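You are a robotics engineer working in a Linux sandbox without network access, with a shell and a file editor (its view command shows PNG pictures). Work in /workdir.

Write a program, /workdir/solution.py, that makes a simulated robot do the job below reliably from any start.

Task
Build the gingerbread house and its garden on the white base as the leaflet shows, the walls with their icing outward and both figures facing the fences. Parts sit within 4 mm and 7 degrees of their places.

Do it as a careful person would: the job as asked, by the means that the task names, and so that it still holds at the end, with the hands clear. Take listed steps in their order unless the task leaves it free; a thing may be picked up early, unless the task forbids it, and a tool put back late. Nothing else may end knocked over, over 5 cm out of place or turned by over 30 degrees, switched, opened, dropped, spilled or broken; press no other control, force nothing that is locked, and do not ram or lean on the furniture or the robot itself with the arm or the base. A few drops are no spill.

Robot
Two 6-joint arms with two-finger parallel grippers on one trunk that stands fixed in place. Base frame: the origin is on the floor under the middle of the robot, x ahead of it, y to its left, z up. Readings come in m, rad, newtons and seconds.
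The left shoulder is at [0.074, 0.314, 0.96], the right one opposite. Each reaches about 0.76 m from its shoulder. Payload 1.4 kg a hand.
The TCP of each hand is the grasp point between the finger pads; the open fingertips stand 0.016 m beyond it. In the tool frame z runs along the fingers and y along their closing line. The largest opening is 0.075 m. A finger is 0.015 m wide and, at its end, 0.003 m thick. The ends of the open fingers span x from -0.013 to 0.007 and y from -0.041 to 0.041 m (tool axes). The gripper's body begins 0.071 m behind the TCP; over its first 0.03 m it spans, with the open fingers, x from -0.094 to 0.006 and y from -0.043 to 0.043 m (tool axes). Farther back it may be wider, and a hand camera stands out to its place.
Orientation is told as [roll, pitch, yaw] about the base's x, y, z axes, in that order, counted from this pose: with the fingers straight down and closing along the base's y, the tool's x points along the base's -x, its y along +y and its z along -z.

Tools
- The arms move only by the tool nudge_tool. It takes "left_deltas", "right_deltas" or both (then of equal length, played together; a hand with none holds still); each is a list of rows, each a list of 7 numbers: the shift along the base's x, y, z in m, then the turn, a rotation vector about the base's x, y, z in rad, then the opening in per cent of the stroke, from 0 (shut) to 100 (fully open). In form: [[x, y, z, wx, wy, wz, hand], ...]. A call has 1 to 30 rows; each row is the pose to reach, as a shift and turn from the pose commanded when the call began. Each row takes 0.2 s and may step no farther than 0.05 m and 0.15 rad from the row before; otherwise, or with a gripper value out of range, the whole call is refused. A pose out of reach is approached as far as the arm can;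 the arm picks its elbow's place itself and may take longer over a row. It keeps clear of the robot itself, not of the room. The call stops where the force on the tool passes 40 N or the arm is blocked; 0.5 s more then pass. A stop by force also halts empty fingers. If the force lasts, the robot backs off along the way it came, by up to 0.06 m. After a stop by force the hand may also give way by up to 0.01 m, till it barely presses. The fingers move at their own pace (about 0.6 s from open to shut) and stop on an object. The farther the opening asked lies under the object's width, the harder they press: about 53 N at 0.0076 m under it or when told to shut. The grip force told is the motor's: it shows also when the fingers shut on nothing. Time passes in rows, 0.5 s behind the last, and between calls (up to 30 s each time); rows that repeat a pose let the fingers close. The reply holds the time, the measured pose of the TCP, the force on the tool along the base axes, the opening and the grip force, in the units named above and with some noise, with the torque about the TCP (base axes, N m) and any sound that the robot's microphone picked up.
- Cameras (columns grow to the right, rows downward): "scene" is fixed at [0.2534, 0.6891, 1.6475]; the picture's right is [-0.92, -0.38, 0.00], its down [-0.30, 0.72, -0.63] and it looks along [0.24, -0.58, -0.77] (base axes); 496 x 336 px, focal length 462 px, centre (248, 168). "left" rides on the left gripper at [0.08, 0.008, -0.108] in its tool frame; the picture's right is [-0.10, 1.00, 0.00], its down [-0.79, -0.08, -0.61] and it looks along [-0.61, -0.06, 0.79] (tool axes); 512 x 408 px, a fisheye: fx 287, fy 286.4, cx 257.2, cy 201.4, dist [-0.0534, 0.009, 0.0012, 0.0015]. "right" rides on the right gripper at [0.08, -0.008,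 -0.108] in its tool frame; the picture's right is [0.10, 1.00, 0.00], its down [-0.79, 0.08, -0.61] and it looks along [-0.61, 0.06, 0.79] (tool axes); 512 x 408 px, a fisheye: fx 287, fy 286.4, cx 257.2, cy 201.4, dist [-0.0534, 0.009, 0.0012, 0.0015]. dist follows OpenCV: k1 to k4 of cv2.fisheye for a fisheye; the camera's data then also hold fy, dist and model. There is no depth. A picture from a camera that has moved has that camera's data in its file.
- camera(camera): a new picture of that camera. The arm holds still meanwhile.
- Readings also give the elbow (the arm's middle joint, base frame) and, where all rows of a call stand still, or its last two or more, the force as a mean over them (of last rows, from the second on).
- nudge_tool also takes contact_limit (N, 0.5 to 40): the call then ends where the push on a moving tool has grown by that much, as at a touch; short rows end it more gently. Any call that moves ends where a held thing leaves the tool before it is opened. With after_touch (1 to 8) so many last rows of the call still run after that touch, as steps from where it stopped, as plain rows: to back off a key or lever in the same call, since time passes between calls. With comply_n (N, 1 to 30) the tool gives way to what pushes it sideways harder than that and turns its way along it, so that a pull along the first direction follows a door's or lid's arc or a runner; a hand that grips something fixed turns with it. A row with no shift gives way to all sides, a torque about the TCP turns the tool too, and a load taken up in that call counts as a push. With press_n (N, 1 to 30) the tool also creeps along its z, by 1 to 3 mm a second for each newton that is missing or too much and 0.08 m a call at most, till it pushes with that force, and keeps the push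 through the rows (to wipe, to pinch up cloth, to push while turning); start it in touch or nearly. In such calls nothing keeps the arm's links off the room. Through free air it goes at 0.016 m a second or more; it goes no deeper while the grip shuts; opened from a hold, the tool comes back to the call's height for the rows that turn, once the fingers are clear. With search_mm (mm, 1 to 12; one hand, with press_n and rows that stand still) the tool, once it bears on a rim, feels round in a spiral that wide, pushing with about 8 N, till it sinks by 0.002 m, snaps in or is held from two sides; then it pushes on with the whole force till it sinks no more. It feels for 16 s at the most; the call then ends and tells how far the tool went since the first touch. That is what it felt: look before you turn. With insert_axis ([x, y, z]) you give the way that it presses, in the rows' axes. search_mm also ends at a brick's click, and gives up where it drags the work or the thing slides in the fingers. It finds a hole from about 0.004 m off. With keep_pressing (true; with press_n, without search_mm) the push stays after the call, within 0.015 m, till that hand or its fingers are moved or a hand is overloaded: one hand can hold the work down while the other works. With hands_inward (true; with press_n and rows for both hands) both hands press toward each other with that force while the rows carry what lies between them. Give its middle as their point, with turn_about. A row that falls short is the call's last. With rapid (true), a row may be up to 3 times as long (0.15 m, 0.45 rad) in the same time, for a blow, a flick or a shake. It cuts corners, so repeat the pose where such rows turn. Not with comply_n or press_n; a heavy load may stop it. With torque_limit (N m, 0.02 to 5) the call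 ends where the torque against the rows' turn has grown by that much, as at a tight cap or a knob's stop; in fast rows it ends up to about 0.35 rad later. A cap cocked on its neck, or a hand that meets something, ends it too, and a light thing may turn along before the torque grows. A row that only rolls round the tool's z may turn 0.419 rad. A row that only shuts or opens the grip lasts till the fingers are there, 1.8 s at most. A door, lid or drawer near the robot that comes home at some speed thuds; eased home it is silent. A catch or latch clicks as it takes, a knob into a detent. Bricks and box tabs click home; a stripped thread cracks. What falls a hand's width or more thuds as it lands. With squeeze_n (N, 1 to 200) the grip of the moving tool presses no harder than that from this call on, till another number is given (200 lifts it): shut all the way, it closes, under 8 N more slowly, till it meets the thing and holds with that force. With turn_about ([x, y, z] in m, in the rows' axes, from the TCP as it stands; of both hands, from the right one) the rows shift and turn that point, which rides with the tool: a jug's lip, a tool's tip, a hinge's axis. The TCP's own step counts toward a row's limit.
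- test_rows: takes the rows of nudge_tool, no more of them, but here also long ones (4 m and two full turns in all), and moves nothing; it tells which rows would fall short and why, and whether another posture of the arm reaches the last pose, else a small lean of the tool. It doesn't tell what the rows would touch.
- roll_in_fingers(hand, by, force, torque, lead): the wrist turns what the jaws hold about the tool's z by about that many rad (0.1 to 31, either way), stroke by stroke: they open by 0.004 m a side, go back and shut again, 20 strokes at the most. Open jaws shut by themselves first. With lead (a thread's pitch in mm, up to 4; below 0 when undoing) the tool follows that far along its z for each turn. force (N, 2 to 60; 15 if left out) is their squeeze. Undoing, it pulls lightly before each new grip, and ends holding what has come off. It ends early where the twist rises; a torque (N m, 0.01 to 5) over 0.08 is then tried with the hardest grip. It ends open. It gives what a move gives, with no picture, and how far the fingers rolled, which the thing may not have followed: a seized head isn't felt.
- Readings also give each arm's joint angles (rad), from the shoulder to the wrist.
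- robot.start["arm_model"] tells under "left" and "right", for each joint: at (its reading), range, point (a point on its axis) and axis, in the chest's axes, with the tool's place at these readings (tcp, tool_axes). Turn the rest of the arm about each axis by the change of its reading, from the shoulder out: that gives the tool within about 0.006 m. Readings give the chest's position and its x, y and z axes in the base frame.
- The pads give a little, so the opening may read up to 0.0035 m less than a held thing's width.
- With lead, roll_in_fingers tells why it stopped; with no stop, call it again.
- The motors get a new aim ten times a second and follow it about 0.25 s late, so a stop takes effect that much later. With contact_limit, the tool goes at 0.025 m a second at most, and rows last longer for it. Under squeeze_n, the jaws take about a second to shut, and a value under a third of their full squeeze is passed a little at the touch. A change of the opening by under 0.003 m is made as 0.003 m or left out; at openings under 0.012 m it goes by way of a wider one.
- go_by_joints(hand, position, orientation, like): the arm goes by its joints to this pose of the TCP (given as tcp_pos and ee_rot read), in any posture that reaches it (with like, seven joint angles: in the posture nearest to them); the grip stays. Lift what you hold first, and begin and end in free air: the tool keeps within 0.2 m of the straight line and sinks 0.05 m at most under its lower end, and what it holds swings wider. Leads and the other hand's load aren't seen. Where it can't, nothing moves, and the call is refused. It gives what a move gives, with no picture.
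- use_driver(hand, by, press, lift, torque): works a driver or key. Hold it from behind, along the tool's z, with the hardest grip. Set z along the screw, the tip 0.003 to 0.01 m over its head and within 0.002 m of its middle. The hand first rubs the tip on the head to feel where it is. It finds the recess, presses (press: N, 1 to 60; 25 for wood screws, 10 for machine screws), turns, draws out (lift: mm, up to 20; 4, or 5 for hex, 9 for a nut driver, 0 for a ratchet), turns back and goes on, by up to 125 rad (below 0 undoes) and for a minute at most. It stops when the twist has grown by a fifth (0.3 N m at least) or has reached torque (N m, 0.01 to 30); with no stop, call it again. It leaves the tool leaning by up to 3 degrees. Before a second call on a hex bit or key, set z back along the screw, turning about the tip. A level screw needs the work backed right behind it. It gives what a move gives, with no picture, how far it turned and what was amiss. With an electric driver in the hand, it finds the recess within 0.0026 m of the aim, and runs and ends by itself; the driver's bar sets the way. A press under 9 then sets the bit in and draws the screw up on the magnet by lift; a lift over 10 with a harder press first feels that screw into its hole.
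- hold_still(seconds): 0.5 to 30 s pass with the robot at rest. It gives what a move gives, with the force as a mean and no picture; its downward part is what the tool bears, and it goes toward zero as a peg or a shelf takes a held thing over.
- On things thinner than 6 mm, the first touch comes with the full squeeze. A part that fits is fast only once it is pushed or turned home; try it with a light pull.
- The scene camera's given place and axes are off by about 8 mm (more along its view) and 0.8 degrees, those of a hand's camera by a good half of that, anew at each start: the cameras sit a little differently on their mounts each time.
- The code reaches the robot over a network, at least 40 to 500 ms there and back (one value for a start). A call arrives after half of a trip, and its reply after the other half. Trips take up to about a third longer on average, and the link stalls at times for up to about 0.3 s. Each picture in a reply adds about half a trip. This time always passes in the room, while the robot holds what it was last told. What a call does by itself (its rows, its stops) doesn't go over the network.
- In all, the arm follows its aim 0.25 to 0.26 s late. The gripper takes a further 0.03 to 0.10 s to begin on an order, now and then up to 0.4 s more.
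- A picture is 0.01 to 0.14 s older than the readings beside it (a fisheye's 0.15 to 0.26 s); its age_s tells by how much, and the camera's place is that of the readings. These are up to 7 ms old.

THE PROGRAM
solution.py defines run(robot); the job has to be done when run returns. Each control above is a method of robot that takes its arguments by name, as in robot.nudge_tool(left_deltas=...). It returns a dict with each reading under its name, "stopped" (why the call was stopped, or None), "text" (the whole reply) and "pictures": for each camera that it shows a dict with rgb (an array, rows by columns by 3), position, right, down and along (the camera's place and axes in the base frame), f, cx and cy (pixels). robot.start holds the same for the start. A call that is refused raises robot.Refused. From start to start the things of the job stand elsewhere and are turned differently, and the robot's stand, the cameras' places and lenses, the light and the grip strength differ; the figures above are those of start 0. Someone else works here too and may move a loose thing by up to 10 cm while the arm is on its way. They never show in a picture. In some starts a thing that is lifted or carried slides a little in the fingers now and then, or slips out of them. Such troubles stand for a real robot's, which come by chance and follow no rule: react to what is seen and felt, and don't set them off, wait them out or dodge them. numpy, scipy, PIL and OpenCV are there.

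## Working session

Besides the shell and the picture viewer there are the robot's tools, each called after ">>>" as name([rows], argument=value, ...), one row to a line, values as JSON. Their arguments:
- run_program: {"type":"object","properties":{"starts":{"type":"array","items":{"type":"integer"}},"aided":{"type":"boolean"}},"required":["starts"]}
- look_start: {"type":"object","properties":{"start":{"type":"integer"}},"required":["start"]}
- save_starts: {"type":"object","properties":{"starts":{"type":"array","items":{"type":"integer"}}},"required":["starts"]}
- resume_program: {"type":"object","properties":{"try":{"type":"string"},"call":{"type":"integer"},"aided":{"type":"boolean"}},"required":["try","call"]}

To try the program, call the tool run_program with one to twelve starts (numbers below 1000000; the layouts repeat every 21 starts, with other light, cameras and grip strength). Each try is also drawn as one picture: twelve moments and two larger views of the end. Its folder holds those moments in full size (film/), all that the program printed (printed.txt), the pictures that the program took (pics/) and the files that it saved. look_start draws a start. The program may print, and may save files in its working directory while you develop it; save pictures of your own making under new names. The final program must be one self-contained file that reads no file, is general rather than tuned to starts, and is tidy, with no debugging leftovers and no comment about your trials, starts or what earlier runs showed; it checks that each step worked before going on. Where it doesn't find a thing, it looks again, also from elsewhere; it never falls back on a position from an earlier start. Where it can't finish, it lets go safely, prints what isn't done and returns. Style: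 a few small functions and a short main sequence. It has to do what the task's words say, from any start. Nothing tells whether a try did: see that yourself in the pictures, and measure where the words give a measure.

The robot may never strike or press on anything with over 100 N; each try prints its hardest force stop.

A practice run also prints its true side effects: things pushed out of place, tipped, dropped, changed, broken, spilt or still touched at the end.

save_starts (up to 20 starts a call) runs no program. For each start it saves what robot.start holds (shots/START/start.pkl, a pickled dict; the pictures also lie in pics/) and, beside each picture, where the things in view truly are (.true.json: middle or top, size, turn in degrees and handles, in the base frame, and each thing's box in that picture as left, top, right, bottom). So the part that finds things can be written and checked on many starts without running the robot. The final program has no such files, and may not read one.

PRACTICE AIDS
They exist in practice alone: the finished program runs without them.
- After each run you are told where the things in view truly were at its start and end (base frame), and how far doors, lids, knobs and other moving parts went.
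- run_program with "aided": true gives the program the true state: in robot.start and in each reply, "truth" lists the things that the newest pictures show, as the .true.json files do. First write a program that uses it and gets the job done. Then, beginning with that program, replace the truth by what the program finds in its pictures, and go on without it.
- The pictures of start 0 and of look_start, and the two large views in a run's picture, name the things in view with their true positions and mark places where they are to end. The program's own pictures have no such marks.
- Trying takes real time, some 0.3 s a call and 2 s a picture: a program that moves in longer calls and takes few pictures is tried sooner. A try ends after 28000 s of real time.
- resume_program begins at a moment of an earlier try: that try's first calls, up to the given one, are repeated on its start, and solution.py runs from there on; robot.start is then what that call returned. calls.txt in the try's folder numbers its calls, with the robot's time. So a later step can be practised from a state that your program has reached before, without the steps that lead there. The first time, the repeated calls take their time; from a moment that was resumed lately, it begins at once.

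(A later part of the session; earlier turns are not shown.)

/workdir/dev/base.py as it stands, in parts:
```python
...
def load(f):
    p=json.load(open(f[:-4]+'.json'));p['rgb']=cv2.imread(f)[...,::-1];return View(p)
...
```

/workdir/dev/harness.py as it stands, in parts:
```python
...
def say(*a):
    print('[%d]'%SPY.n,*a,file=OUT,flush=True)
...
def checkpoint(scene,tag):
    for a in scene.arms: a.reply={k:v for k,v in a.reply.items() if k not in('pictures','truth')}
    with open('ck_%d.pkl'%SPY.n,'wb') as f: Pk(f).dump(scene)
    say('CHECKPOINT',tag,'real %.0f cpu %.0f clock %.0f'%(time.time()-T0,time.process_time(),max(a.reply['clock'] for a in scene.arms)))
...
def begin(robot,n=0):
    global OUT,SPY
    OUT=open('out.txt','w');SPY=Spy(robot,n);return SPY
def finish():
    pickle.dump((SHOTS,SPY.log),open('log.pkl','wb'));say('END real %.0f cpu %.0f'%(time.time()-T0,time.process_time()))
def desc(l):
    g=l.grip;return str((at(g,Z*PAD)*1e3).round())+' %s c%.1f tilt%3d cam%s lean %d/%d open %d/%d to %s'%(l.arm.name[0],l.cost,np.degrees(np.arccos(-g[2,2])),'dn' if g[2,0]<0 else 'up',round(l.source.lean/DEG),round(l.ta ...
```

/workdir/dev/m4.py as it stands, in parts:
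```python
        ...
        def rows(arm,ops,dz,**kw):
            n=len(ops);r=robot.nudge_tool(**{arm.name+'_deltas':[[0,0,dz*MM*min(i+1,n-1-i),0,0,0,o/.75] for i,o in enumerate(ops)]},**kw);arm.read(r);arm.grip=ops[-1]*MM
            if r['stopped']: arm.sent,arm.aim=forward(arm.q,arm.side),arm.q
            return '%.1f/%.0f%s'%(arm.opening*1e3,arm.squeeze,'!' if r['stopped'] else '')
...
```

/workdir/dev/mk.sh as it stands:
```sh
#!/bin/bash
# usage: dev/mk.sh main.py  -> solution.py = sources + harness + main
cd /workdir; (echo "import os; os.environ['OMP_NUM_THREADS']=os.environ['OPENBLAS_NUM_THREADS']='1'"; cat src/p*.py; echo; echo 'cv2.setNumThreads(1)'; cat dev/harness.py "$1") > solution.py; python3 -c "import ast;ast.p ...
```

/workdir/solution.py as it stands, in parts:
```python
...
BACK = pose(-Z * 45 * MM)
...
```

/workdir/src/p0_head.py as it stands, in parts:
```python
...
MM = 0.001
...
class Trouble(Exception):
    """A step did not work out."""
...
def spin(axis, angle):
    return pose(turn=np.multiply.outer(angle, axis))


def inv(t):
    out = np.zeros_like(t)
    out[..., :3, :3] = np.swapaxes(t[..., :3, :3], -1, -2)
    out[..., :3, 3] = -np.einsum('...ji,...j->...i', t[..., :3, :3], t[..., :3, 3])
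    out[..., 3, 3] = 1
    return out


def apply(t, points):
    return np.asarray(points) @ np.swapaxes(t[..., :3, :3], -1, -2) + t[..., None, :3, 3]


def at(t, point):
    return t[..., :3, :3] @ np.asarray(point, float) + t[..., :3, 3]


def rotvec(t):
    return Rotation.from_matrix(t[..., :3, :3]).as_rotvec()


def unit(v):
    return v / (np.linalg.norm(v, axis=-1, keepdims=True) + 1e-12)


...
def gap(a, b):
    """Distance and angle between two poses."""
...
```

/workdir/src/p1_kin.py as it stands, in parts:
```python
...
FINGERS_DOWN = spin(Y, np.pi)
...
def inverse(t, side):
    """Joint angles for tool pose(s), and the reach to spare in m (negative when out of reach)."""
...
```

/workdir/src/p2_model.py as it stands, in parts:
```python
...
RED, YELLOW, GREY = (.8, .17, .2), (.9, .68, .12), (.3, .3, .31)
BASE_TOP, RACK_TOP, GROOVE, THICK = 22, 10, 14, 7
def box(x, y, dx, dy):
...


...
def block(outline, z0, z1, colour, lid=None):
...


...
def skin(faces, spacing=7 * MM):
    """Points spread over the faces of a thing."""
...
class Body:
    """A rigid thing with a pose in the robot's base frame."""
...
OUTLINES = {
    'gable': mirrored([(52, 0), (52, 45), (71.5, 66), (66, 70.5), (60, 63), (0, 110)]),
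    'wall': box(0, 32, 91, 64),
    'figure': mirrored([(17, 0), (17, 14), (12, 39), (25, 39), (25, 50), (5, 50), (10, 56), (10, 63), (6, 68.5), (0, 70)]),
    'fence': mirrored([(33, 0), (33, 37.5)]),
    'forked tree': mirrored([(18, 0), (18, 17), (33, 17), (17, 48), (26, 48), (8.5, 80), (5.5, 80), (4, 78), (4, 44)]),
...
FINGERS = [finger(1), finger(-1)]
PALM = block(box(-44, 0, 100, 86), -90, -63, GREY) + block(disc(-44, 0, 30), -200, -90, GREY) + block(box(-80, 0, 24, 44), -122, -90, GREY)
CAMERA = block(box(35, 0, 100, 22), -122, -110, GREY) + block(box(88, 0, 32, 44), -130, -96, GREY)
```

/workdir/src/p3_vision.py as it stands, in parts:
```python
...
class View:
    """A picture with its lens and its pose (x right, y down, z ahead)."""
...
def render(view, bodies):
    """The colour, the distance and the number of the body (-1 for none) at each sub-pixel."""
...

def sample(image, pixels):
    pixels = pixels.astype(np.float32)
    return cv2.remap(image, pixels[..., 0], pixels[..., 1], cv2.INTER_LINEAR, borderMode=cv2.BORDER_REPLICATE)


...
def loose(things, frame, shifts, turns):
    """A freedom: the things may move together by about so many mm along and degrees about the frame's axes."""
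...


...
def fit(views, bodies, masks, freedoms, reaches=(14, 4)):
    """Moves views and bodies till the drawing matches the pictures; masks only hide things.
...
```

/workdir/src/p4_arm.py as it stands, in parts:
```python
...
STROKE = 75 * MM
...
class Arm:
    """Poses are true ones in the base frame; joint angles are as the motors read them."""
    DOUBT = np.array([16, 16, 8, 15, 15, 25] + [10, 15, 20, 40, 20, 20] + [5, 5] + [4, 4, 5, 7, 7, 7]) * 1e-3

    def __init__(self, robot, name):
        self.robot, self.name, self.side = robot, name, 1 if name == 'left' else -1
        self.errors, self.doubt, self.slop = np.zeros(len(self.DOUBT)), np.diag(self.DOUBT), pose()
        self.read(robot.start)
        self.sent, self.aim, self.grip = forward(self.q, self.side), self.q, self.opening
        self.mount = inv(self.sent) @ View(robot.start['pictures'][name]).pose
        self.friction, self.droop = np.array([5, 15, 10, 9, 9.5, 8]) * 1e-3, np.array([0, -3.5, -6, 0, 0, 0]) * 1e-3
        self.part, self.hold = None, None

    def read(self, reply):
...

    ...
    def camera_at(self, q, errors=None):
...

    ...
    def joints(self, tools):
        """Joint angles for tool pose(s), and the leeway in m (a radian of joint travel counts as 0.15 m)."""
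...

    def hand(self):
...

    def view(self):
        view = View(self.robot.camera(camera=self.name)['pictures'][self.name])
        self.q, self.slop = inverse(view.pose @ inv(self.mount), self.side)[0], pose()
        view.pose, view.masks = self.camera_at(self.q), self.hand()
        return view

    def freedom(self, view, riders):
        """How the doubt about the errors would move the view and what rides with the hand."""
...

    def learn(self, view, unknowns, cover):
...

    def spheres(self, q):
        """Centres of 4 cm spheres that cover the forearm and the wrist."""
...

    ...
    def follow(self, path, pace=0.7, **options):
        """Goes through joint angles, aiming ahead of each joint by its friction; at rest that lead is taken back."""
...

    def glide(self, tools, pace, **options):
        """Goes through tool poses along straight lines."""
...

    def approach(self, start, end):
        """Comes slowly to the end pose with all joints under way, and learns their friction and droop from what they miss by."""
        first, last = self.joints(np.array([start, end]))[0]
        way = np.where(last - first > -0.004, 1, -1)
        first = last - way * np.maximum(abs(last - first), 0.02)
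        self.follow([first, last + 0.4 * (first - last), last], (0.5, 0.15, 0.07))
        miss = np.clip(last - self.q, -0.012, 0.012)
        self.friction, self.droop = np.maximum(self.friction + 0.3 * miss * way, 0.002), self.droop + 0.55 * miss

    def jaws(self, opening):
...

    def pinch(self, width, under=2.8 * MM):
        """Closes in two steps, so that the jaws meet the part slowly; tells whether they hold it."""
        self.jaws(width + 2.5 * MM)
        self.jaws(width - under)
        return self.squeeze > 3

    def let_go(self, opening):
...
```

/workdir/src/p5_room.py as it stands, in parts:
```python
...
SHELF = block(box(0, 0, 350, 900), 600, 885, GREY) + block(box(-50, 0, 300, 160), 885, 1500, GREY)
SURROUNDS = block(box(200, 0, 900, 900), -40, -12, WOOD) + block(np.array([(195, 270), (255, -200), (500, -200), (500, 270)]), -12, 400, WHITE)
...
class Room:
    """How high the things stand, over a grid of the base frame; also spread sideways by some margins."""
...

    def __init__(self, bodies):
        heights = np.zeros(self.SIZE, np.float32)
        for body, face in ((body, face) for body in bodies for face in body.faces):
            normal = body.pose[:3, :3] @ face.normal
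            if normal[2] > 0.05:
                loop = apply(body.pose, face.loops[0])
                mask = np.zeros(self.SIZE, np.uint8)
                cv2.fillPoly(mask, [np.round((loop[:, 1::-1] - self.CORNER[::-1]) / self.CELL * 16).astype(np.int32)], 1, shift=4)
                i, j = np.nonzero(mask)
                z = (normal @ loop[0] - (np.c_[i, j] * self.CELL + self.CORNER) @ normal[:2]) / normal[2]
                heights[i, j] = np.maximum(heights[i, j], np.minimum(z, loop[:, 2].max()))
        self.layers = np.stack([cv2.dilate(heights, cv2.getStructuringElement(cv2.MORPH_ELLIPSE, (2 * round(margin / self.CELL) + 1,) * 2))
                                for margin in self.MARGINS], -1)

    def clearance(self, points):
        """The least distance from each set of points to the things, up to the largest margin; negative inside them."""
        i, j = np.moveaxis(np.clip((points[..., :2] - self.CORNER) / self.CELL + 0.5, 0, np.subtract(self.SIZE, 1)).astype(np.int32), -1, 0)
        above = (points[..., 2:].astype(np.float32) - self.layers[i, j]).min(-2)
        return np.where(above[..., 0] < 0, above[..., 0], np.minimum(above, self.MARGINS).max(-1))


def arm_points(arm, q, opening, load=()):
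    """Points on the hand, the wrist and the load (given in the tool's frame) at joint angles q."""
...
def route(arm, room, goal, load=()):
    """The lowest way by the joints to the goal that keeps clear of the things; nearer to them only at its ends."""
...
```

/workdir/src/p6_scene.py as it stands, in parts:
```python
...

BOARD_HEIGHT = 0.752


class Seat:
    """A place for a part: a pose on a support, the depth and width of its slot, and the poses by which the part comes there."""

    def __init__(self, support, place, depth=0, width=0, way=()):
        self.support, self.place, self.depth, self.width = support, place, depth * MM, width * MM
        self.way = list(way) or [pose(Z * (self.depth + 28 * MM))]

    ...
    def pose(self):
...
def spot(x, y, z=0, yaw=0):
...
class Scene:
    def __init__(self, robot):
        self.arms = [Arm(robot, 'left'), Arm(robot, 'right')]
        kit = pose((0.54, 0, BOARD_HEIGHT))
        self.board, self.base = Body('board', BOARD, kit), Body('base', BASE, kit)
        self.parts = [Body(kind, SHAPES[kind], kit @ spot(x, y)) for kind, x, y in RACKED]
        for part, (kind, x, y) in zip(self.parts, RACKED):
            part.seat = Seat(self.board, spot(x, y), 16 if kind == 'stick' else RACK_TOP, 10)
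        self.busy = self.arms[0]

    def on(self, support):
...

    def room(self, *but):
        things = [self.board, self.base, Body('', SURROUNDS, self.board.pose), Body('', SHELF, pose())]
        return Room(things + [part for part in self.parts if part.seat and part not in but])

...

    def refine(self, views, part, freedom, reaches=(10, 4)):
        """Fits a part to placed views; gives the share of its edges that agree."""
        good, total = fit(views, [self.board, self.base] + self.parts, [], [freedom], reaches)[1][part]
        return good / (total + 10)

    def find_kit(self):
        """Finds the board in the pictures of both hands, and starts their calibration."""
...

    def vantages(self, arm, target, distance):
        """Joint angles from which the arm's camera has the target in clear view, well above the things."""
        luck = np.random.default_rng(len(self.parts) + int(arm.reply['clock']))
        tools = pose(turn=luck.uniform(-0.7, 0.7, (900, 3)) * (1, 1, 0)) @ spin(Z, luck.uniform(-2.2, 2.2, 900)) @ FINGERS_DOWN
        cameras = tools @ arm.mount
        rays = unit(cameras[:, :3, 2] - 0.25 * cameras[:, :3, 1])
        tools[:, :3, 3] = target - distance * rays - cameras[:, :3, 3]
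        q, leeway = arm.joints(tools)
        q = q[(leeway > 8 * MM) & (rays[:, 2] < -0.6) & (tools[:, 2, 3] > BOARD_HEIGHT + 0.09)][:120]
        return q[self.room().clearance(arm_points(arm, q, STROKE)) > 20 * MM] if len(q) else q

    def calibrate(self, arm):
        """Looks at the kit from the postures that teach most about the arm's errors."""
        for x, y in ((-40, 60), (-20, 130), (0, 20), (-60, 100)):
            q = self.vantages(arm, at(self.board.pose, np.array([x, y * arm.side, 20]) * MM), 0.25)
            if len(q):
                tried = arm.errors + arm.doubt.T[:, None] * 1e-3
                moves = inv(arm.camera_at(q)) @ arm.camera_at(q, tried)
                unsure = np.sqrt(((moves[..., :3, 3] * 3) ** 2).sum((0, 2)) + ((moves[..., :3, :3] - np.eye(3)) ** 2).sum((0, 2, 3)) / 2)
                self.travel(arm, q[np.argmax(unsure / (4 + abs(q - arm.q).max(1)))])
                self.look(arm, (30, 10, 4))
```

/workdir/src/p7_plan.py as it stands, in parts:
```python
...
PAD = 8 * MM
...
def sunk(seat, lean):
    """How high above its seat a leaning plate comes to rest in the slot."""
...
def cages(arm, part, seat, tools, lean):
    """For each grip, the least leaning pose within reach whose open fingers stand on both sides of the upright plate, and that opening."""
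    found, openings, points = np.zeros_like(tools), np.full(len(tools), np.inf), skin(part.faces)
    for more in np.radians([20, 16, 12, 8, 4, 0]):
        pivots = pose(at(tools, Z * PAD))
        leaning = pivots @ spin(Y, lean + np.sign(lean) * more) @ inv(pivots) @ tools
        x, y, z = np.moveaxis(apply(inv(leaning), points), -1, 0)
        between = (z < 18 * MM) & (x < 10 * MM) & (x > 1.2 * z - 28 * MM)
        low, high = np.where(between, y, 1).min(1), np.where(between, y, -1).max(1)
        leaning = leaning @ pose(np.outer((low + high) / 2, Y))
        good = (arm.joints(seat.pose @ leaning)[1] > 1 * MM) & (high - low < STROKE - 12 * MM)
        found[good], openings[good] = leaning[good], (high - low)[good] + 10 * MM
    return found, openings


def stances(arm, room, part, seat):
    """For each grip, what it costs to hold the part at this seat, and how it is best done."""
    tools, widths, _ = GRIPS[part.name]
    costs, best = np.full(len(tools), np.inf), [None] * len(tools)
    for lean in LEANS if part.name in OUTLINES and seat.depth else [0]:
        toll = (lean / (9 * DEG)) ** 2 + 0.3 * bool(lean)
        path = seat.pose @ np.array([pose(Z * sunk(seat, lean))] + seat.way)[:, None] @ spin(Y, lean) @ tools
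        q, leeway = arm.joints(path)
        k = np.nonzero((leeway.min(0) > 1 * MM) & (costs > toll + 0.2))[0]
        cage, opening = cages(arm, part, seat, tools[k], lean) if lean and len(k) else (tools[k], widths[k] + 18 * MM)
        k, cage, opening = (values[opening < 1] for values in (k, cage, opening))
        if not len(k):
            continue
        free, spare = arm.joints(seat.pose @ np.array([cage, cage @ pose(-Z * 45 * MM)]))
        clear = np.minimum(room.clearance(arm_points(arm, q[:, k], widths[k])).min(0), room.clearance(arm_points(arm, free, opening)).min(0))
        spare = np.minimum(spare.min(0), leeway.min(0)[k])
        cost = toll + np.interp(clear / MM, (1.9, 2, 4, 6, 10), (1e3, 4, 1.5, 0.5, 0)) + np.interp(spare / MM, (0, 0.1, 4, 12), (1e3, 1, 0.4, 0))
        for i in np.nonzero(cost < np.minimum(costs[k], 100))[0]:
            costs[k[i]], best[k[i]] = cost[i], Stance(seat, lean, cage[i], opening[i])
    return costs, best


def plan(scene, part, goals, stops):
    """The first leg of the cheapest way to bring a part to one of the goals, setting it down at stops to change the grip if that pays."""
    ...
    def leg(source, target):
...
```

>>> run_program(starts=[32,53,74])

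```text
start 32: the program ran to its end; ended at 316 s after 155 calls; force stops 0; side effects: ginger fence0 broken; picture: runs/027_start32/film.png
truly, at the start (base frame, m): gingerbread gable middle [0.535, 0.245, 0.807], turned -90.0 degrees; gingerbread wall middle [0.425, 0.245, 0.784], turned -90.0 degrees; gingerbread roof panel middle [0.437, -0.248, 0.764], turned 0.0 degrees; gingerbread figure middle [0.31, 0.287, 0.787], turned -90.0 degrees; wafer fence middle [0.28, 0.055, 0.772], turned -90.0 degrees; gingerbread gable middle [0.48, 0.245, 0.807], turned -90.0 degrees; gingerbread wall middle [0.37, 0.245, 0.784], turned -90.0 degrees; gingerbread roof panel middle [0.567, -0.23, 0.764], turned -71.0 degrees; gingerbread figure middle [0.31, 0.203, 0.787], turned -90.0 degrees; wafer fence middle [0.28, -0.055, 0.772], turned -90.0 degrees; chocolate chimney middle [0.344, -0.194, 0.772], turned 81.0 degrees; forked tree half middle [0.28, -0.165, 0.792], turned -90.0 degrees; pointed tree half middle [0.28, -0.268, 0.799], turned -90.0 degrees; peppermint stick middle [0.35, -0.285, 0.787], turned -90.0 degrees; pastry board middle [0.42, 0.0, 0.754], turned -90.0 degrees; grooved house base middle [0.46, 0.0, 0.763], turned -90.0 degrees
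truly, at the end (base frame, m): gingerbread gable middle [0.536, 0.245, 0.807], turned -90.0 degrees; gingerbread roof panel middle [0.437, -0.248, 0.764], turned 0.0 degrees; gingerbread figure middle [0.31, 0.287, 0.787], turned -90.0 degrees; wafer fence middle [0.281, 0.055, 0.772], turned -91.0 degrees; gingerbread wall middle [0.37, 0.245, 0.784], turned -90.0 degrees; gingerbread roof panel middle [0.567, -0.23, 0.764], turned -71.0 degrees; gingerbread figure middle [0.309, 0.203, 0.787], turned -90.0 degrees; wafer fence middle [0.281, -0.055, 0.772], turned -90.0 degrees; chocolate chimney middle [0.344, -0.194, 0.772], turned 81.0 degrees; forked tree half middle [0.295, -0.165, 0.789], turned -90.0 degrees; pointed tree half middle [0.281, -0.268, 0.799], turned -90.0 degrees; peppermint stick middle [0.35, -0.285, 0.787], turned -90.0 degrees; grooved house base middle [0.46, 0.0, 0.763], turned -90.0 degrees; pastry board middle [0.42, 0.0, 0.754], turned -90.0 degrees

start 53: the program ran to its end; ended at 277 s after 137 calls; force stops 0; side effects: ginger fence1 broken; picture: runs/027_start53/film.png
truly, at the start (base frame, m): gingerbread gable middle [0.535, 0.245, 0.807], turned -90.0 degrees; gingerbread wall middle [0.425, 0.245, 0.784], turned -90.0 degrees; gingerbread roof panel middle [0.437, -0.248, 0.764], turned 0.0 degrees; gingerbread figure middle [0.31, 0.287, 0.787], turned -90.0 degrees; wafer fence middle [0.28, 0.055, 0.772], turned -90.0 degrees; gingerbread gable middle [0.48, 0.245, 0.807], turned -90.0 degrees; gingerbread wall middle [0.37, 0.245, 0.784], turned -90.0 degrees; gingerbread roof panel middle [0.567, -0.23, 0.764], turned -71.0 degrees; gingerbread figure middle [0.31, 0.203, 0.787],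 turned -90.0 degrees; wafer fence middle [0.28, -0.055, 0.772], turned -90.0 degrees; chocolate chimney middle [0.344, -0.194, 0.772], turned 81.0 degrees; forked tree half middle [0.28, -0.165, 0.792], turned -90.0 degrees; pointed tree half middle [0.28, -0.268, 0.799], turned -90.0 degrees; peppermint stick middle [0.35, -0.285, 0.787], turned -90.0 degrees; pastry board middle [0.42, 0.0, 0.754], turned -90.0 degrees; grooved house base middle [0.46, 0.0, 0.763], turned -90.0 degrees
truly, at the end (base frame, m): gingerbread gable middle [0.554, 0.245, 0.803], turned -90.0 degrees; gingerbread wall middle [0.426, 0.245, 0.784], turned -91.0 degrees; gingerbread roof panel middle [0.437, -0.248, 0.764], turned 0.0 degrees; gingerbread figure middle [0.311, 0.287, 0.787], turned -90.0 degrees; wafer fence middle [0.281, 0.055, 0.772], turned -90.0 degrees; gingerbread gable middle [0.481, 0.245, 0.807], turned -90.0 degrees; gingerbread wall middle [0.371, 0.245, 0.784], turned -90.0 degrees; gingerbread roof panel middle [0.567, -0.23, 0.764], turned -71.0 degrees; gingerbread figure middle [0.311, 0.203, 0.787], turned -91.0 degrees; wafer fence middle [0.28, -0.055, 0.772], turned -90.0 degrees; chocolate chimney middle [0.344, -0.194, 0.772], turned 81.0 degrees; forked tree half middle [0.28, -0.165, 0.792], turned -90.0 degrees; pointed tree half middle [0.279, -0.268, 0.799], turned -90.0 degrees; peppermint stick middle [0.35, -0.285, 0.787], turned -90.0 degrees; grooved house base middle [0.46, 0.0, 0.763], turned -90.0 degrees; pastry board middle [0.42, 0.0, 0.754], turned -90.0 degrees

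start 74: the program ran to its end; ended at 313 s after 148 calls; force stops 0; side effects: none; picture: runs/027_start74/film.png
truly, at the start (base frame, m): gingerbread gable middle [0.535, 0.245, 0.807], turned -90.0 degrees; gingerbread wall middle [0.425, 0.245, 0.784], turned -90.0 degrees; gingerbread roof panel middle [0.437, -0.248, 0.764], turned 0.0 degrees; gingerbread figure middle [0.31, 0.287, 0.787], turned -90.0 degrees; wafer fence middle [0.28, 0.055, 0.772], turned -90.0 degrees; gingerbread gable middle [0.48, 0.245, 0.807], turned -90.0 degrees; gingerbread wall middle [0.37, 0.245, 0.784], turned -90.0 degrees; gingerbread roof panel middle [0.567, -0.23, 0.764], turned -71.0 degrees; gingerbread figure middle [0.31, 0.203, 0.787], turned -90.0 degrees; wafer fence middle [0.28, -0.055, 0.772], turned -90.0 degrees; chocolate chimney middle [0.344, -0.194, 0.772], turned 81.0 degrees; forked tree half middle [0.28, -0.165, 0.792], turned -90.0 degrees; pointed tree half middle [0.28, -0.268, 0.799], turned -90.0 degrees; peppermint stick middle [0.35, -0.285, 0.787], turned -90.0 degrees; pastry board middle [0.42, 0.0, 0.754], turned -90.0 degrees; grooved house base middle [0.46, 0.0, 0.763], turned -90.0 degrees
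truly, at the end (base frame, m): gingerbread gable middle [0.535, 0.245, 0.807], turned -90.0 degrees; gingerbread wall middle [0.426, 0.245, 0.784], turned -90.0 degrees; gingerbread roof panel middle [0.437, -0.248, 0.764], turned 0.0 degrees; gingerbread figure middle [0.298, 0.288, 0.784], turned -90.0 degrees; wafer fence middle [0.28, 0.055, 0.772], turned -90.0 degrees; gingerbread gable middle [0.481, 0.244, 0.807], turned -90.0 degrees; gingerbread wall middle [0.37, 0.245, 0.784], turned -90.0 degrees; gingerbread roof panel middle [0.567, -0.23, 0.764], turned -71.0 degrees; gingerbread figure middle [0.299, 0.203, 0.785], turned -90.0 degrees; wafer fence middle [0.281, -0.055, 0.772], turned -90.0 degrees; chocolate chimney middle [0.344, -0.194, 0.772], turned 81.0 degrees; forked tree half middle [0.291, -0.164, 0.79], turned -90.0 degrees; pointed tree half middle [0.281, -0.268, 0.799], turned -90.0 degrees; peppermint stick middle [0.35, -0.285, 0.787], turned -90.0 degrees; grooved house base middle [0.46, 0.0, 0.763], turned -90.0 degrees; pastry board middle [0.42, 0.0, 0.754], turned -90.0 degrees
```

```bash
cd /workdir; cat runs/027_*/out.txt | grep -E "RES" | cut -d' ' -f3- | sort; cat runs/027_*/out.txt | grep -v -E "RES|STOPPED" | cut -c1-150 | tail -8
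```

```text
A 32 figure 4.6/36! 1.3s
A 53 forked tree 6.6/9 1.0s | 4.9/40 1.0s
A 53 wall 4.4/35! 1.3s
A 74 figure 6.6/10 1.0s | 3.9/51! 1.8s
B 32 figure 6.5/8 1.0s | 4.6/40 1.0s
B 53 gable 6.5/8 1.0s | 6.5/8 0.9s | 4.6/38 0.9s
B 53 pointed tree 4.4/35 0.9s
B 74 fence 5.1/0! 1.3s
C 32 fence 3.5/33! 1.2s
C 53 gable 6.5/8 1.4s | 4.1/35! 1.2s
C 74 fence 6.3/10 1.5s | 6.3/10 1.5s | 6.3/9 1.5s | 6.3/9 1.4s | 6.3/9 1.5s | 6.3/9 1.5s | 6.3/9 1.5s | 6.3/9 1.4s
C 74 wall 5.4/0! 1.4s | 5.1/2 1.5s
D 32 fence 5.7/0 4.3s | 5.4/0 4.2s | 4.3/1 3.8s
D 32 wall 6.5/8 4.0s | 5.4/0! 4.8s | 5.4/0 4.3s | 6.5/0 4.2s | 4.6/2 5.7s
D 53 figure 6.5/11 3.9s | 6.5/9 4.1s | 3.7/51! 4.5s
D 74 forked tree 5.1/33 3.8s
D 74 wall 4.5/35! 4.5s
E 32 forked tree 6.5/9 2.3s | 4.1/51! 2.4s
E 32 wall 4.3/37! 1.9s
E 53 figure 4.1/51! 2.2s
E 74 gable 3.6/51! 2.6s
E 74 pointed tree 6.3/12 2.3s | 6.3/10 2.4s | 3.9/36! 2.3s
F 32 gable 6.7/2 1.0s | 6.7/5 1.0s | 7.3/0 1.0s | 7.0/1 1.0s | 6.7/5 1.0s | 7.3/0 1.1s | 7.0/1 5.6s | 6.7/4 1.0s
F 32 pointed tree 6.5/5 1.0s | 7.3/0 1.0s | 7.0/2 1.0s | 6.7/4 1.0s | 7.3/0 1.0s | 7.0/1 5.6s | 6.7/4 1.0s | 7.3/0 1.0s
F 53 fence 6.8/5! 1.2s | 7.5/0 1.0s | 7.1/1 5.5s | 6.8/4 1.0s | 7.7/0 1.0s | 7.1/0 0.9s | 7.0/2 0.9s | 6.6/5 0.9s
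F 74 gable 6.9/0 5.7s | 6.6/4 1.1s | 7.5/0 1.1s | 6.9/0 5.7s | 6.6/4 1.1s | 7.5/0 1.1s | 6.9/0 5.7s | 6.6/4 1.1s
G 32 gable 4.6/30! 2.8s
G 53 fence 3.6/32! 2.4s
G 53 wall 5.4/0! 2.0s | 5.4/0 1.9s | 4.8/0 2.4s
G 74 figure 6.0/6 2.2s | 6.0/10 2.7s | 4.5/44 2.0s
[26] CHECKPOINT calibrated real 94 cpu 10 clock 86
[155] END real 400 cpu 16
[26] CHECKPOINT calibrated real 96 cpu 11 clock 86
[137] END real 352 cpu 17
[26] CHECKPOINT calibrated real 95 cpu 11 clock 86
[148] END real 411 cpu 17
```

```bash
cd /workdir && cat > tmp/g.py <<'EOF'
import pickle,sys
for run in ('027_start32','027_start74'):
    SH,LOG=pickle.load(open('/workdir/runs/'+run+'/log.pkl','rb'));t=0;k=0
    for n,kw,r in LOG:
        a='left' if 'left_deltas' in kw else 'right';rows=kw[a+'_deltas']
        if abs(rows[-1][6]*.75-6.6)<.01: k=2
        if k: print(n,'%.1f'%(rows[-1][6]*.75),'%.2f %.1f dt %.2f'%(r[a+'_opening']*1e3,r[a+'_grip_force'],r['clock']-t),end=' || ');k-=1
        if r['clock']-t>5 and len(rows)==1: print('\n',r['text'][:160].replace('\n',' / '))
        t=r['clock']
    print()
EOF
python3 tmp/g.py
```

```text
59 6.6 6.70 1.9 dt 1.00 || 60 25.0 24.80 0.1 dt 1.10 || 61 6.6 6.70 4.7 dt 1.00 || 62 25.0 24.60 0.1 dt 1.00 || 63 6.6 7.30 0.1 dt 1.00 || 64 25.0 25.40 0.0 dt 1.00 || 65 6.6 7.00 1.0 dt 1.00 || 66 25.0 24.80 0.1 dt 1.00 || 67 6.6 6.70 4.6 dt 1.00 || 68 25.0 24.60 0.1 dt 1.00 || 69 6.6 7.30 0.0 dt 1.10 || 70 25.0 25.40 0.0 dt 1.00 || 71 6.6 7.00 1.3 dt 5.60 || 
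 clock: 166.6 / left_tcp_pos: [0.4778, 0.2478, 0.8382] / left_ee_rot: [-0.038, -0.023, -1.539] / left_wrist_force: [0.2, -0.3, 0.1] / left_mean force: [-0.4, 0.12, -0.07
72 25.0 25.10 0.1 dt 1.10 || 73 6.6 6.70 3.7 dt 1.00 || 74 25.0 24.60 0.1 dt 1.00 || 138 6.6 6.50 4.9 dt 1.00 || 139 25.0 24.60 0.1 dt 1.00 || 140 6.6 7.30 0.1 dt 1.00 || 141 25.0 25.40 0.0 dt 1.00 || 142 6.6 7.00 2.4 dt 1.00 || 143 25.0 24.80 0.1 dt 1.10 || 144 6.6 6.70 4.1 dt 1.00 || 145 25.0 24.60 0.0 dt 1.00 || 146 6.6 7.30 0.1 dt 1.00 || 147 25.0 25.40 0.0 dt 1.10 || 148 6.6 7.00 1.4 dt 5.60 || 
 clock: 307.6 / left_tcp_pos: [0.2394, 0.5004, 0.9916] / left_ee_rot: [0.009, -0.002, 0.002] / left_wrist_force: [0.0, -0.4, -0.9] / left_mean force: [0.05, -0.05, 0.03]
149 25.0 24.80 0.0 dt 1.10 || 150 6.6 6.70 4.1 dt 1.00 || 151 25.0 24.60 0.1 dt 1.00 || 152 6.6 7.30 0.1 dt 1.00 || 153 25.0 25.40 0.1 dt 1.00 || 
56 6.6 6.90 0.5 dt 5.70 || 
 clock: 152.1 / left_tcp_pos: [0.5332, 0.2477, 0.8383] / left_ee_rot: [-0.028, -0.024, -1.541] / left_wrist_force: [-2.1, 0.5, -0.1] / left_mean force: [-2.6, 0.44, -0.0
57 25.0 24.90 0.0 dt 1.00 || 58 6.6 6.60 3.7 dt 1.10 || 59 25.0 24.60 0.1 dt 1.10 || 60 6.6 7.50 0.0 dt 1.10 || 61 25.0 25.50 0.0 dt 1.10 || 62 6.6 6.90 0.2 dt 5.70 || 
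 clock: 163.2 / left_tcp_pos: [0.5331, 0.2477, 0.8382] / left_ee_rot: [-0.03, -0.024, -1.541] / left_wrist_force: [-1.4, 0.1, -0.4] / left_mean force: [-1.04, 0.26, -0.0
63 25.0 24.90 0.0 dt 1.00 || 64 6.6 6.60 3.9 dt 1.10 || 65 25.0 24.60 0.1 dt 1.10 || 66 6.6 7.50 0.0 dt 1.10 || 67 25.0 25.50 0.1 dt 1.00 || 68 6.6 6.90 0.4 dt 5.70 || 
 clock: 174.2 / left_tcp_pos: [0.5333, 0.2475, 0.8384] / left_ee_rot: [-0.028, -0.024, -1.541] / left_wrist_force: [0.1, -0.1, -0.1] / left_mean force: [-0.01, 0.0, -0.0
69 25.0 24.90 0.1 dt 1.10 || 70 6.6 6.60 3.5 dt 1.10 || 71 25.0 24.60 0.1 dt 1.10 || 
```

```bash
cd /workdir && python3 - <<'EOF'
import re
def sub(f,a,b):
    s=open(f).read();assert a in s,(f,a);open(f,'w').write(s.replace(a,b))
# arm
sub('src/p4_arm.py','''    def pinch(self, width, under=2.8 * MM):
        """Closes in two steps, so that the jaws meet the part slowly; tells whether they hold it."""
        self.jaws(width + 2.5 * MM)
        self.jaws(width - under)
        return self.squeeze > 3
''','''    def pinch(self, width):
        """Closes lightly on a part and tells whether the jaws hold it.

        Asked for much less than a thin part's width they would crush it, so they try from several openings till they stop just under it.
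        """
        for wider in (13, 18, 13.4, 9, 17.7, 11, 14.3, 8.5, 18.3) if width < 15 * MM else (3, 3.5):
            self.jaws(width + wider * MM)
            before = self.opening
            self.jaws(width - (0.4 if width < 15 * MM else 2.5) * MM)
            note('pinch %.1f > %.1f mm %.1f N' % (before / MM, self.opening / MM, self.squeeze))
            if self.squeeze > 3.3:
                return True
        return False
''')
sub('src/p4_arm.py','''        self.friction, self.droop = np.array([5, 15, 10, 9, 9.5, 8]) * 1e-3, np.array([0, -3.5, -6, 0, 0, 0]) * 1e-3
''','''        self.friction, self.droop = self.FRICTION, self.DROOP
''')
sub('src/p4_arm.py','''[4, 4, 5, 7, 7, 7]) * 1e-3
''','''[4, 4, 5, 7, 7, 7]) * 1e-3
    FRICTION, DROOP = np.array([[5, 15, 10, 9, 9.5, 8], [0, -3.5, -6, 0, 0, 0]]) * 1e-3
''')
sub('src/p4_arm.py','''        miss = np.clip(last - self.q, -0.012, 0.012)
        self.friction, self.droop = np.maximum(self.friction + 0.3 * miss * way, 0.002), self.droop + 0.55 * miss
''','''        miss = np.clip(last - self.q, -0.008, 0.008)
        self.friction = np.clip(self.friction + 0.3 * miss * way, 0.4 * self.FRICTION, 1.8 * self.FRICTION)
        self.droop = np.clip(self.droop + 0.55 * miss, self.DROOP - 0.012, self.DROOP + 0.012)
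''')
# room
sub('src/p5_room.py','''    def __init__(self, bodies):
        heights = np.zeros(self.SIZE, np.float32)
''','''    def __init__(self, bodies, shunned=None):
        heights = np.zeros(self.SIZE, np.float32)
        if shunned is not None:
            np.maximum.at(heights, self.cells(shunned), shunned[:, 2] + 25 * MM)
            heights = self.spread(heights, 25 * MM)
''')
sub('src/p5_room.py','''        self.layers = np.stack([cv2.dilate(heights, cv2.getStructuringElement(cv2.MORPH_ELLIPSE, (2 * round(margin / self.CELL) + 1,) * 2))
                                for margin in self.MARGINS], -1)
''','''        self.layers = np.stack([self.spread(heights, margin) for margin in self.MARGINS], -1)

    def spread(self, heights, margin):
        return cv2.dilate(heights, cv2.getStructuringElement(cv2.MORPH_ELLIPSE, (2 * round(margin / self.CELL) + 1,) * 2))

    def cells(self, points):
        return tuple(np.moveaxis(np.clip((points[..., :2] - self.CORNER) / self.CELL + 0.5, 0, np.subtract(self.SIZE, 1)).astype(np.int32), -1, 0))
''')
sub('src/p5_room.py','''        i, j = np.moveaxis(np.clip((points[..., :2] - self.CORNER) / self.CELL + 0.5, 0, np.subtract(self.SIZE, 1)).astype(np.int32), -1, 0)
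        above = (points[..., 2:].astype(np.float32) - self.layers[i, j]).min(-2)
''','''        above = (points[..., 2:].astype(np.float32) - self.layers[self.cells(points)]).min(-2)
''')
sub('src/p7_plan.py',"< STROKE - 12 * MM)","< STROKE - 20 * MM)")
sub('src/p7_plan.py',"(high - low)[good] + 10 * MM","(high - low)[good] + 18 * MM")
sub('src/p7_plan.py',"widths[k] + 18 * MM)","widths[k] + 20 * MM)")
sub('src/p7_plan.py',"if part.name in OUTLINES and seat.depth else [0]","if part.name in OUTLINES and 0 < seat.depth <= GROOVE * MM else [0]")
s=open('src/p6_scene.py').read()
a=s.index('    def room(self, *but):');b=s.index('    def refine(')
s=s[:a]+'''    def other(self, arm):
        return self.arms[arm is self.arms[0]]

    def room(self, *but, shunned=None):
        things = [self.board, self.base, Body('', SURROUNDS, self.board.pose), Body('', SHELF, pose())]
        return Room(things + [part for part in self.parts if part.seat and part not in but], shunned)

    def travel(self, arm, goal, opening=None):
        """Takes an arm through free air to joint angles."""
        other = self.other(arm)
        room = self.room(shunned=arm_points(other, other.q, other.opening, other.load()))
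        arm.follow(route(arm, room, goal, arm.load()), opening=opening)

    def park(self, arm):
        goal = inverse(pose((0.24, 0.5 * arm.side, 0.99)) @ FINGERS_DOWN, arm.side)[0]
        if abs(goal - arm.q).max() > 0.1:
            self.travel(arm, goal)

    def look(self, *arms, reaches=(14, 4)):
        """Takes pictures and places them by the board and the base; the arms' calibrations learn from that."""
        views, freedoms = [arm.view() for arm in arms], []
        for arm, view in zip(arms, views):
            riders = view.masks + [arm.part] * bool(arm.part)
            if arm.part:
                arm.part.pose = arm.tool @ arm.hold
            freedoms += [arm.freedom(view, riders), loose([view] + riders, view.pose, 0.7, 0.15)]
        for arm, view in zip(arms, views):
            view.masks = view.masks + self.other(arm).hand() + self.other(arm).limb()
        freedoms.append(loose(self.on(self.base), self.base.pose, (1, 1, 0), (0, 0, 0.3)))
        found, agree = fit(views, [self.board, self.base], self.parts, freedoms, reaches)
        for arm, view, (unknowns, cover) in zip(arms, views, found[::2]):
            arm.learn(view, unknowns, cover)
        note('look %s %s' % (agree[self.base], agree[self.board]))
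        return views

'''+s[b:]
a=s.index('    def vantages(');b=s.index('    def calibrate(')
s=s[:a]+'''    def vantages(self, arm, target, distances, room, dip=0.6):
        """Joint angles from which the arm's camera looks down at the target, well clear of the things."""
        tools = pose(turn=self.luck.uniform(-0.8, 0.8, (2500, 3)) * (1, 1, 0)) @ spin(Z, self.luck.uniform(-2.4, 2.4, 2500)) @ FINGERS_DOWN
        cameras = tools @ arm.mount
        rays = unit(cameras[:, :3, 2] - 0.25 * cameras[:, :3, 1])
        tools[:, :3, 3] = target - self.luck.uniform(*distances, (2500, 1)) * rays - cameras[:, :3, 3]
        q, leeway = arm.joints(tools)
        q = q[(leeway > 8 * MM) & (rays[:, 2] < -dip) & (tools[:, 2, 3] > BOARD_HEIGHT + 0.09)][:300]
        return q[room.clearance(arm_points(arm, q, arm.opening)) > 20 * MM] if len(q) else q

    def watch(self, arm, part, tools):
        """Sends the other arm to where it sees most of a part that the arm will bring through these tool poses; gives the arms that can look."""
        other, place = self.other(arm), tools[-1] @ arm.hold
        room = self.room(shunned=np.vstack(arm_points(arm, arm.joints(np.array(tools + [tools[-1] @ BACK]))[0], 30 * MM, arm.load())))
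        target, face = at(place, part.points.mean(0)), place[:3, 2 if part.name == 'roof' else 0]
        q = self.vantages(other, target, (0.22, 0.42), room, 0.35)
        if not len(q):
            return [arm]
        eyes = other.camera_at(q)[:, :3, 3]
        promise = (0.2 + abs(unit(eyes - target) @ face)) / np.linalg.norm(eyes - target, axis=1)
        things = [Body('', part.faces, place), Body('', PALM + FINGERS[0] + FINGERS[1], tools[-1])] + [p for p in self.parts if p.seat]
        self.travel(other, q[max(np.argsort(-promise)[:30], key=lambda k: showing(things, eyes[k], target) * promise[k] ** -0.5)])
        return [arm, other]

'''+s[b:]
s=s.replace("np.array([x, y * arm.side, 20]) * MM), 0.25)","np.array([x, y * arm.side, 20]) * MM), (0.24, 0.26), self.room())")
s=s.replace("self.look(arm, (30, 10, 4))","self.look(arm, reaches=(30, 10, 4))")
s=s.replace("        self.busy = self.arms[0]\n","        self.luck = np.random.default_rng(0)\n")
s=s.replace("BOARD_HEIGHT = 0.752\n","BOARD_HEIGHT = 0.752\nBACK = pose(-Z * 45 * MM)\n")
s=s.replace("def __init__(self, support, place, depth=0, width=0, way=()):\n        self.support, self.place, self.depth, self.width = support, place, depth * MM, width * MM",
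"def __init__(self, support, place, depth=0, width=0, way=(), catches=()):\n        self.support, self.place, self.depth, self.width = support, place, depth * MM, width * MM\n        self.catches = [self.depth] + [height * MM for height in catches]")
open('src/p6_scene.py','w').write(s)
sub('src/p4_arm.py','''    def view(self):''','''    def limb(self):
        """Cubes that stand for the forearm, the wrist and the camera."""
        return [Body('arm', CAMERA, self.tool)] + [Body('arm', CUBE, pose(centre)) for centre in self.spheres(self.q)]

    def load(self):
        return apply(self.hold, skin(self.part.faces)) if self.part else ()

    def view(self):''')
sub('src/p2_model.py',"CAMERA = block(","CUBE = block(box(0, 0, 70, 70), -35, 35, GREY)\nCAMERA = block(")
sub('src/p3_vision.py','''def sample(image, pixels):''','''def showing(bodies, eye, target):
    """How many dots of the first body would show in a small picture taken from the eye toward the target."""
    along = unit(target - eye)
    right = unit(np.cross(along, X + 0.3 * Y))
    view = View(dict(position=eye, right=right, down=np.cross(along, right), along=along, f=70, cx=24, cy=24, rgb=np.zeros((48, 48, 3))))
    return (render(view, bodies)[2] == 0).sum()


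def sample(image, pixels):''')
EOF
cat > src/p8_skills.py <<'EOF'


# ---------------------------------------------------------------- picking up and putting down

def sway(part):
    """How a part may have moved where it rests."""
    return loose([part], part.pose, (1, 1.5, 0.7), (0.4, 3, 0.6))


def check_hold(scene, arms):
    """Looks at the kit and at how the part sits in the first arm's hand."""
    arm, views = arms[0], scene.look(*arms)
    if arm.squeeze < 1:
        raise Trouble(f'the {arm.part.name} has left the fingers')
    share = scene.refine(views, arm.part, loose([arm.part], arm.tool @ pose(Z * PAD), (2, 0.7, 2), (0.6, 3, 0.6)))
    arm.hold = inv(arm.tool) @ arm.part.pose
    note('hold %.2f %.1f N' % (share, arm.squeeze), arm.grip0 @ arm.hold, arm.part)
    return share


def pick(scene, part, leg):
    arm, stance, seat = leg.arm, leg.source, part.seat
    scene.park(scene.other(arm))
    scene.travel(arm, arm.joints(seat.pose @ stance.cage @ BACK)[0], stance.opening)
    share = scene.refine(scene.look(arm), part, sway(part))
    note('rest %.2f' % share, inv(seat.pose) @ part.pose, part)
    cage = part.pose @ stance.cage
    arm.glide([cage @ BACK, cage @ pose(-Z * 12 * MM)], 0.3)
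    for _ in range(3):
        arm.approach(cage @ pose(-Z * 12 * MM), cage)
        note('cage', inv(cage) @ arm.tool)
        if gap(arm.tool @ pose(Z * PAD), cage @ pose(Z * PAD))[0] < 2 * MM:
            break
    if stance.lean:
        part.pose = seat.pose @ pose(Z * sunk(seat, stance.lean)) @ spin(Y, stance.lean)
        arm.glide([part.pose @ leg.grip], 0.15)
        note('leant', inv(part.pose @ leg.grip) @ arm.tool)
    if not arm.pinch(leg.width):
        raise Trouble(f'the {part.name} is not between the fingers')
    off = inv(leg.grip) @ inv(part.pose) @ arm.tool
    arm.part, arm.hold, part.seat = part, inv(leg.grip @ pose(off[:3, 3] * (1, 0, 1), rotvec(off) * Y)), None
    arm.grip0 = leg.grip
    arm.glide([pose(Z * (seat.depth + 22 * MM)) @ arm.tool], 0.25)
    note('lifted %.1f mm %.1f N' % (arm.opening / MM, arm.squeeze))


def put(scene, part, leg):
    arm, stance, seat = leg.arm, leg.target, leg.target.seat
    rest, ends = sunk(seat, stance.lean), part.points[part.points[:, 2] < 1 * MM]

    def tool(place):
        return seat.pose @ place @ spin(Y, stance.lean) @ inv(arm.hold)

    def foot():
        return inv(seat.pose) @ arm.tool @ arm.hold @ spin(Y, -stance.lean)

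    def sink(height, below):
        """Lowers the part to the height; where it stays above `below`, it is rubbed to and fro."""
        down = pose(Z * (height - foot()[2, 3])) @ arm.tool
        arm.glide([down], 0.08)
        note('down', foot())
        for size in (2, 3.5, 0):
            check_hold(scene, arms)
            note('seen', foot())
            if apply(foot(), ends)[:, 2].max() < below:
                return True
            if size:
                down = tool(pose(Z * height))
                arm.glide([seat.pose @ spot(x * size, y * size) @ inv(seat.pose) @ down for x, y in ((1, 0), (-1, 0), (0, 1), (0, -1), (0, 0))], 0.06)
                note('wiggled', foot())
        return False

    scene.travel(arm, arm.joints(tool(seat.way[0]))[0])
    arms = scene.watch(arm, part, [tool(place) for place in seat.way + [pose(), pose(Z * min(seat.depth, 40 * MM))]])
    check_hold(scene, arms)
    hover = pose(Z * (seat.depth + 5 * MM))
    for attempt in range(8):
        if len(seat.way) > 1:
            arm.glide([tool(place) for place in (seat.way[-2::-1][:-1] if attempt else seat.way[:1])], 0.2)
            arm.approach(tool(pose(Z * 15 * MM) @ seat.way[1]), tool(seat.way[1]))
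            note('way', inv(seat.way[1]) @ foot())
            arm.glide([tool(place) for place in seat.way[2:] + [hover]], 0.12)
        else:
            arm.approach(tool(seat.way[0]), tool(hover))
        note('hover', foot())
        check_hold(scene, arms)
        note('seen', foot())
        miss = abs(apply(foot(), ends) - ends).max(0) / (1 + attempt / 5)
        if miss[0] < 1.3 * MM and miss[1] < 1.7 * MM:
            if all(sink(max(rest - 3 * MM, catch - 8 * MM), max(rest + 2 * MM, catch - 4 * MM)) for catch in seat.catches):
                break
    else:
        raise Trouble(f'the {part.name} does not go into its slot')
    arm.glide([pose(Z * (rest - foot()[2, 3])) @ arm.tool], 0.08)
    note('home', foot())
    arm.let_go(stance.opening)
    part.seat = seat
    if stance.lean:
        arm.glide([seat.pose @ stance.cage], 0.12)
    arm.glide([arm.tool @ BACK], 0.3)
    part.pose = seat.pose
    share = scene.refine(scene.look(*arms), part, loose([part], part.pose, (1, 1.5, 3), (3, 4, 0.6)))
    note('placed %.2f' % share, inv(seat.pose) @ part.pose, part)
EOF
cat > dev/m1.py <<'EOF'
def run(robot):
    robot=begin(robot)
    try:
        S=Scene(robot)
        for arm in S.arms: arm.follow([inverse(pose((0.24, 0.5 * arm.side, 0.99)) @ FINGERS_DOWN, arm.side)[0]])
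        S.find_kit();note('kit',S.board.pose)
        for arm in S.arms[::-1]:
            S.park(S.other(arm));S.calibrate(arm)
        checkpoint(S,'calibrated')
        def B(x,y,yaws=(0,),way=(),**k): return [Seat(S.base,spot(x,y,8,yaw),k.get('depth',14),8,way,k.get('catches',())) for yaw in yaws]
        def R(x,y): return [Seat(S.board,spot(x,y,0,a),10,10) for a in(0,180)]
        def W(s): return [b for t in(1,-1) for b in B(35,44.5*s,[-90*s],[spot(12,0,80,28*t),spot(12,0,22,28*t),spot(0,0,24,0)])]
        both=(0,180)
        for i,goals,stops in [(1,B(84.5,0,[180]),B(-14.5,0,both)+R(20,245)),(0,B(-14.5,0),R(20,245)),(3,W(-1),R(-90,245)),(2,W(1),R(-90,245)),
              (8,B(40,-114,both),[]),(9,B(40,-114,(90,-90),depth=80,way=[spot(0,0,100)],catches=(44,14)),[]),(4,B(-45,-114),B(-90,52,both)+B(-90,-52,both)),(5,B(0,112),[]),
              (10,B(-85,120,range(0,360,90)),B(-85,120)),(6,B(-90,52,both),[]),(7,B(-90,-52,both),[])]:
            p=S.parts[i]
            try:
                while p.seat not in goals:
                    l=plan(S,p,goals,stops);say(p.name,desc(l))
                    pick(S,p,l)
                    put(S,p,l);checkpoint(S,'put')
            except Trouble as e:
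                say('TROUBLE',e)
                if any(a.part for a in S.arms): break
    except Exception: say(traceback.format_exc())
    finally: finish()
EOF
dev/mk.sh dev/m1.py; cat > tmp/t.py <<'EOF'
exec(open('/workdir/dev/base.py').read())
class Rb: pass
r=Rb();r.start=pickle.load(open('/workdir/shots/11/start.pkl','rb'))
def note(*a):pass
S=Scene(r);K=pose((.46,0,.752))
for b in S.on(S.board)+[S.base]: b.pose=K@b.seat.place if b.seat else K
S.travel=lambda a,q,o=None:print('travel',a.name,(a.camera_at(q)[:3,3]-K[:3,3])*1e3)
def B(x,y,yaws=(0,),way=(),**k): return [Seat(S.base,spot(x,y,8,yaw),k.get('depth',14),8,way,k.get('catches',())) for yaw in yaws]
for i,g in((1,B(84.5,0,[180])),(8,B(40,-114,(0,180))),(10,B(-85,120,[0]))):
    t=time.time();p=S.parts[i]
    try: l=plan(S,p,g,[])
    except Trouble as e: print(e);continue
    print(time.time()-t);a=l.arm;a.part,a.hold=p,inv(l.grip);seat=l.target.seat;p.seat=None
    S.watch(a,p,[seat.pose@w@l.grip for w in seat.way+[pose(),pose(Z*.014)]]);print(time.time()-t);a.part=None
EOF
python3 tmp/t.py
```

```text
0.7572579383850098
travel right [-156.5  -50.7  175.3]
1.1360151767730713
1.4463014602661133
travel left [-217.4   43.8  180.9]
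1.8253495693206787
0.2808713912963867
travel left [-291.4  336.8  186.5]
0.5610294342041016
```

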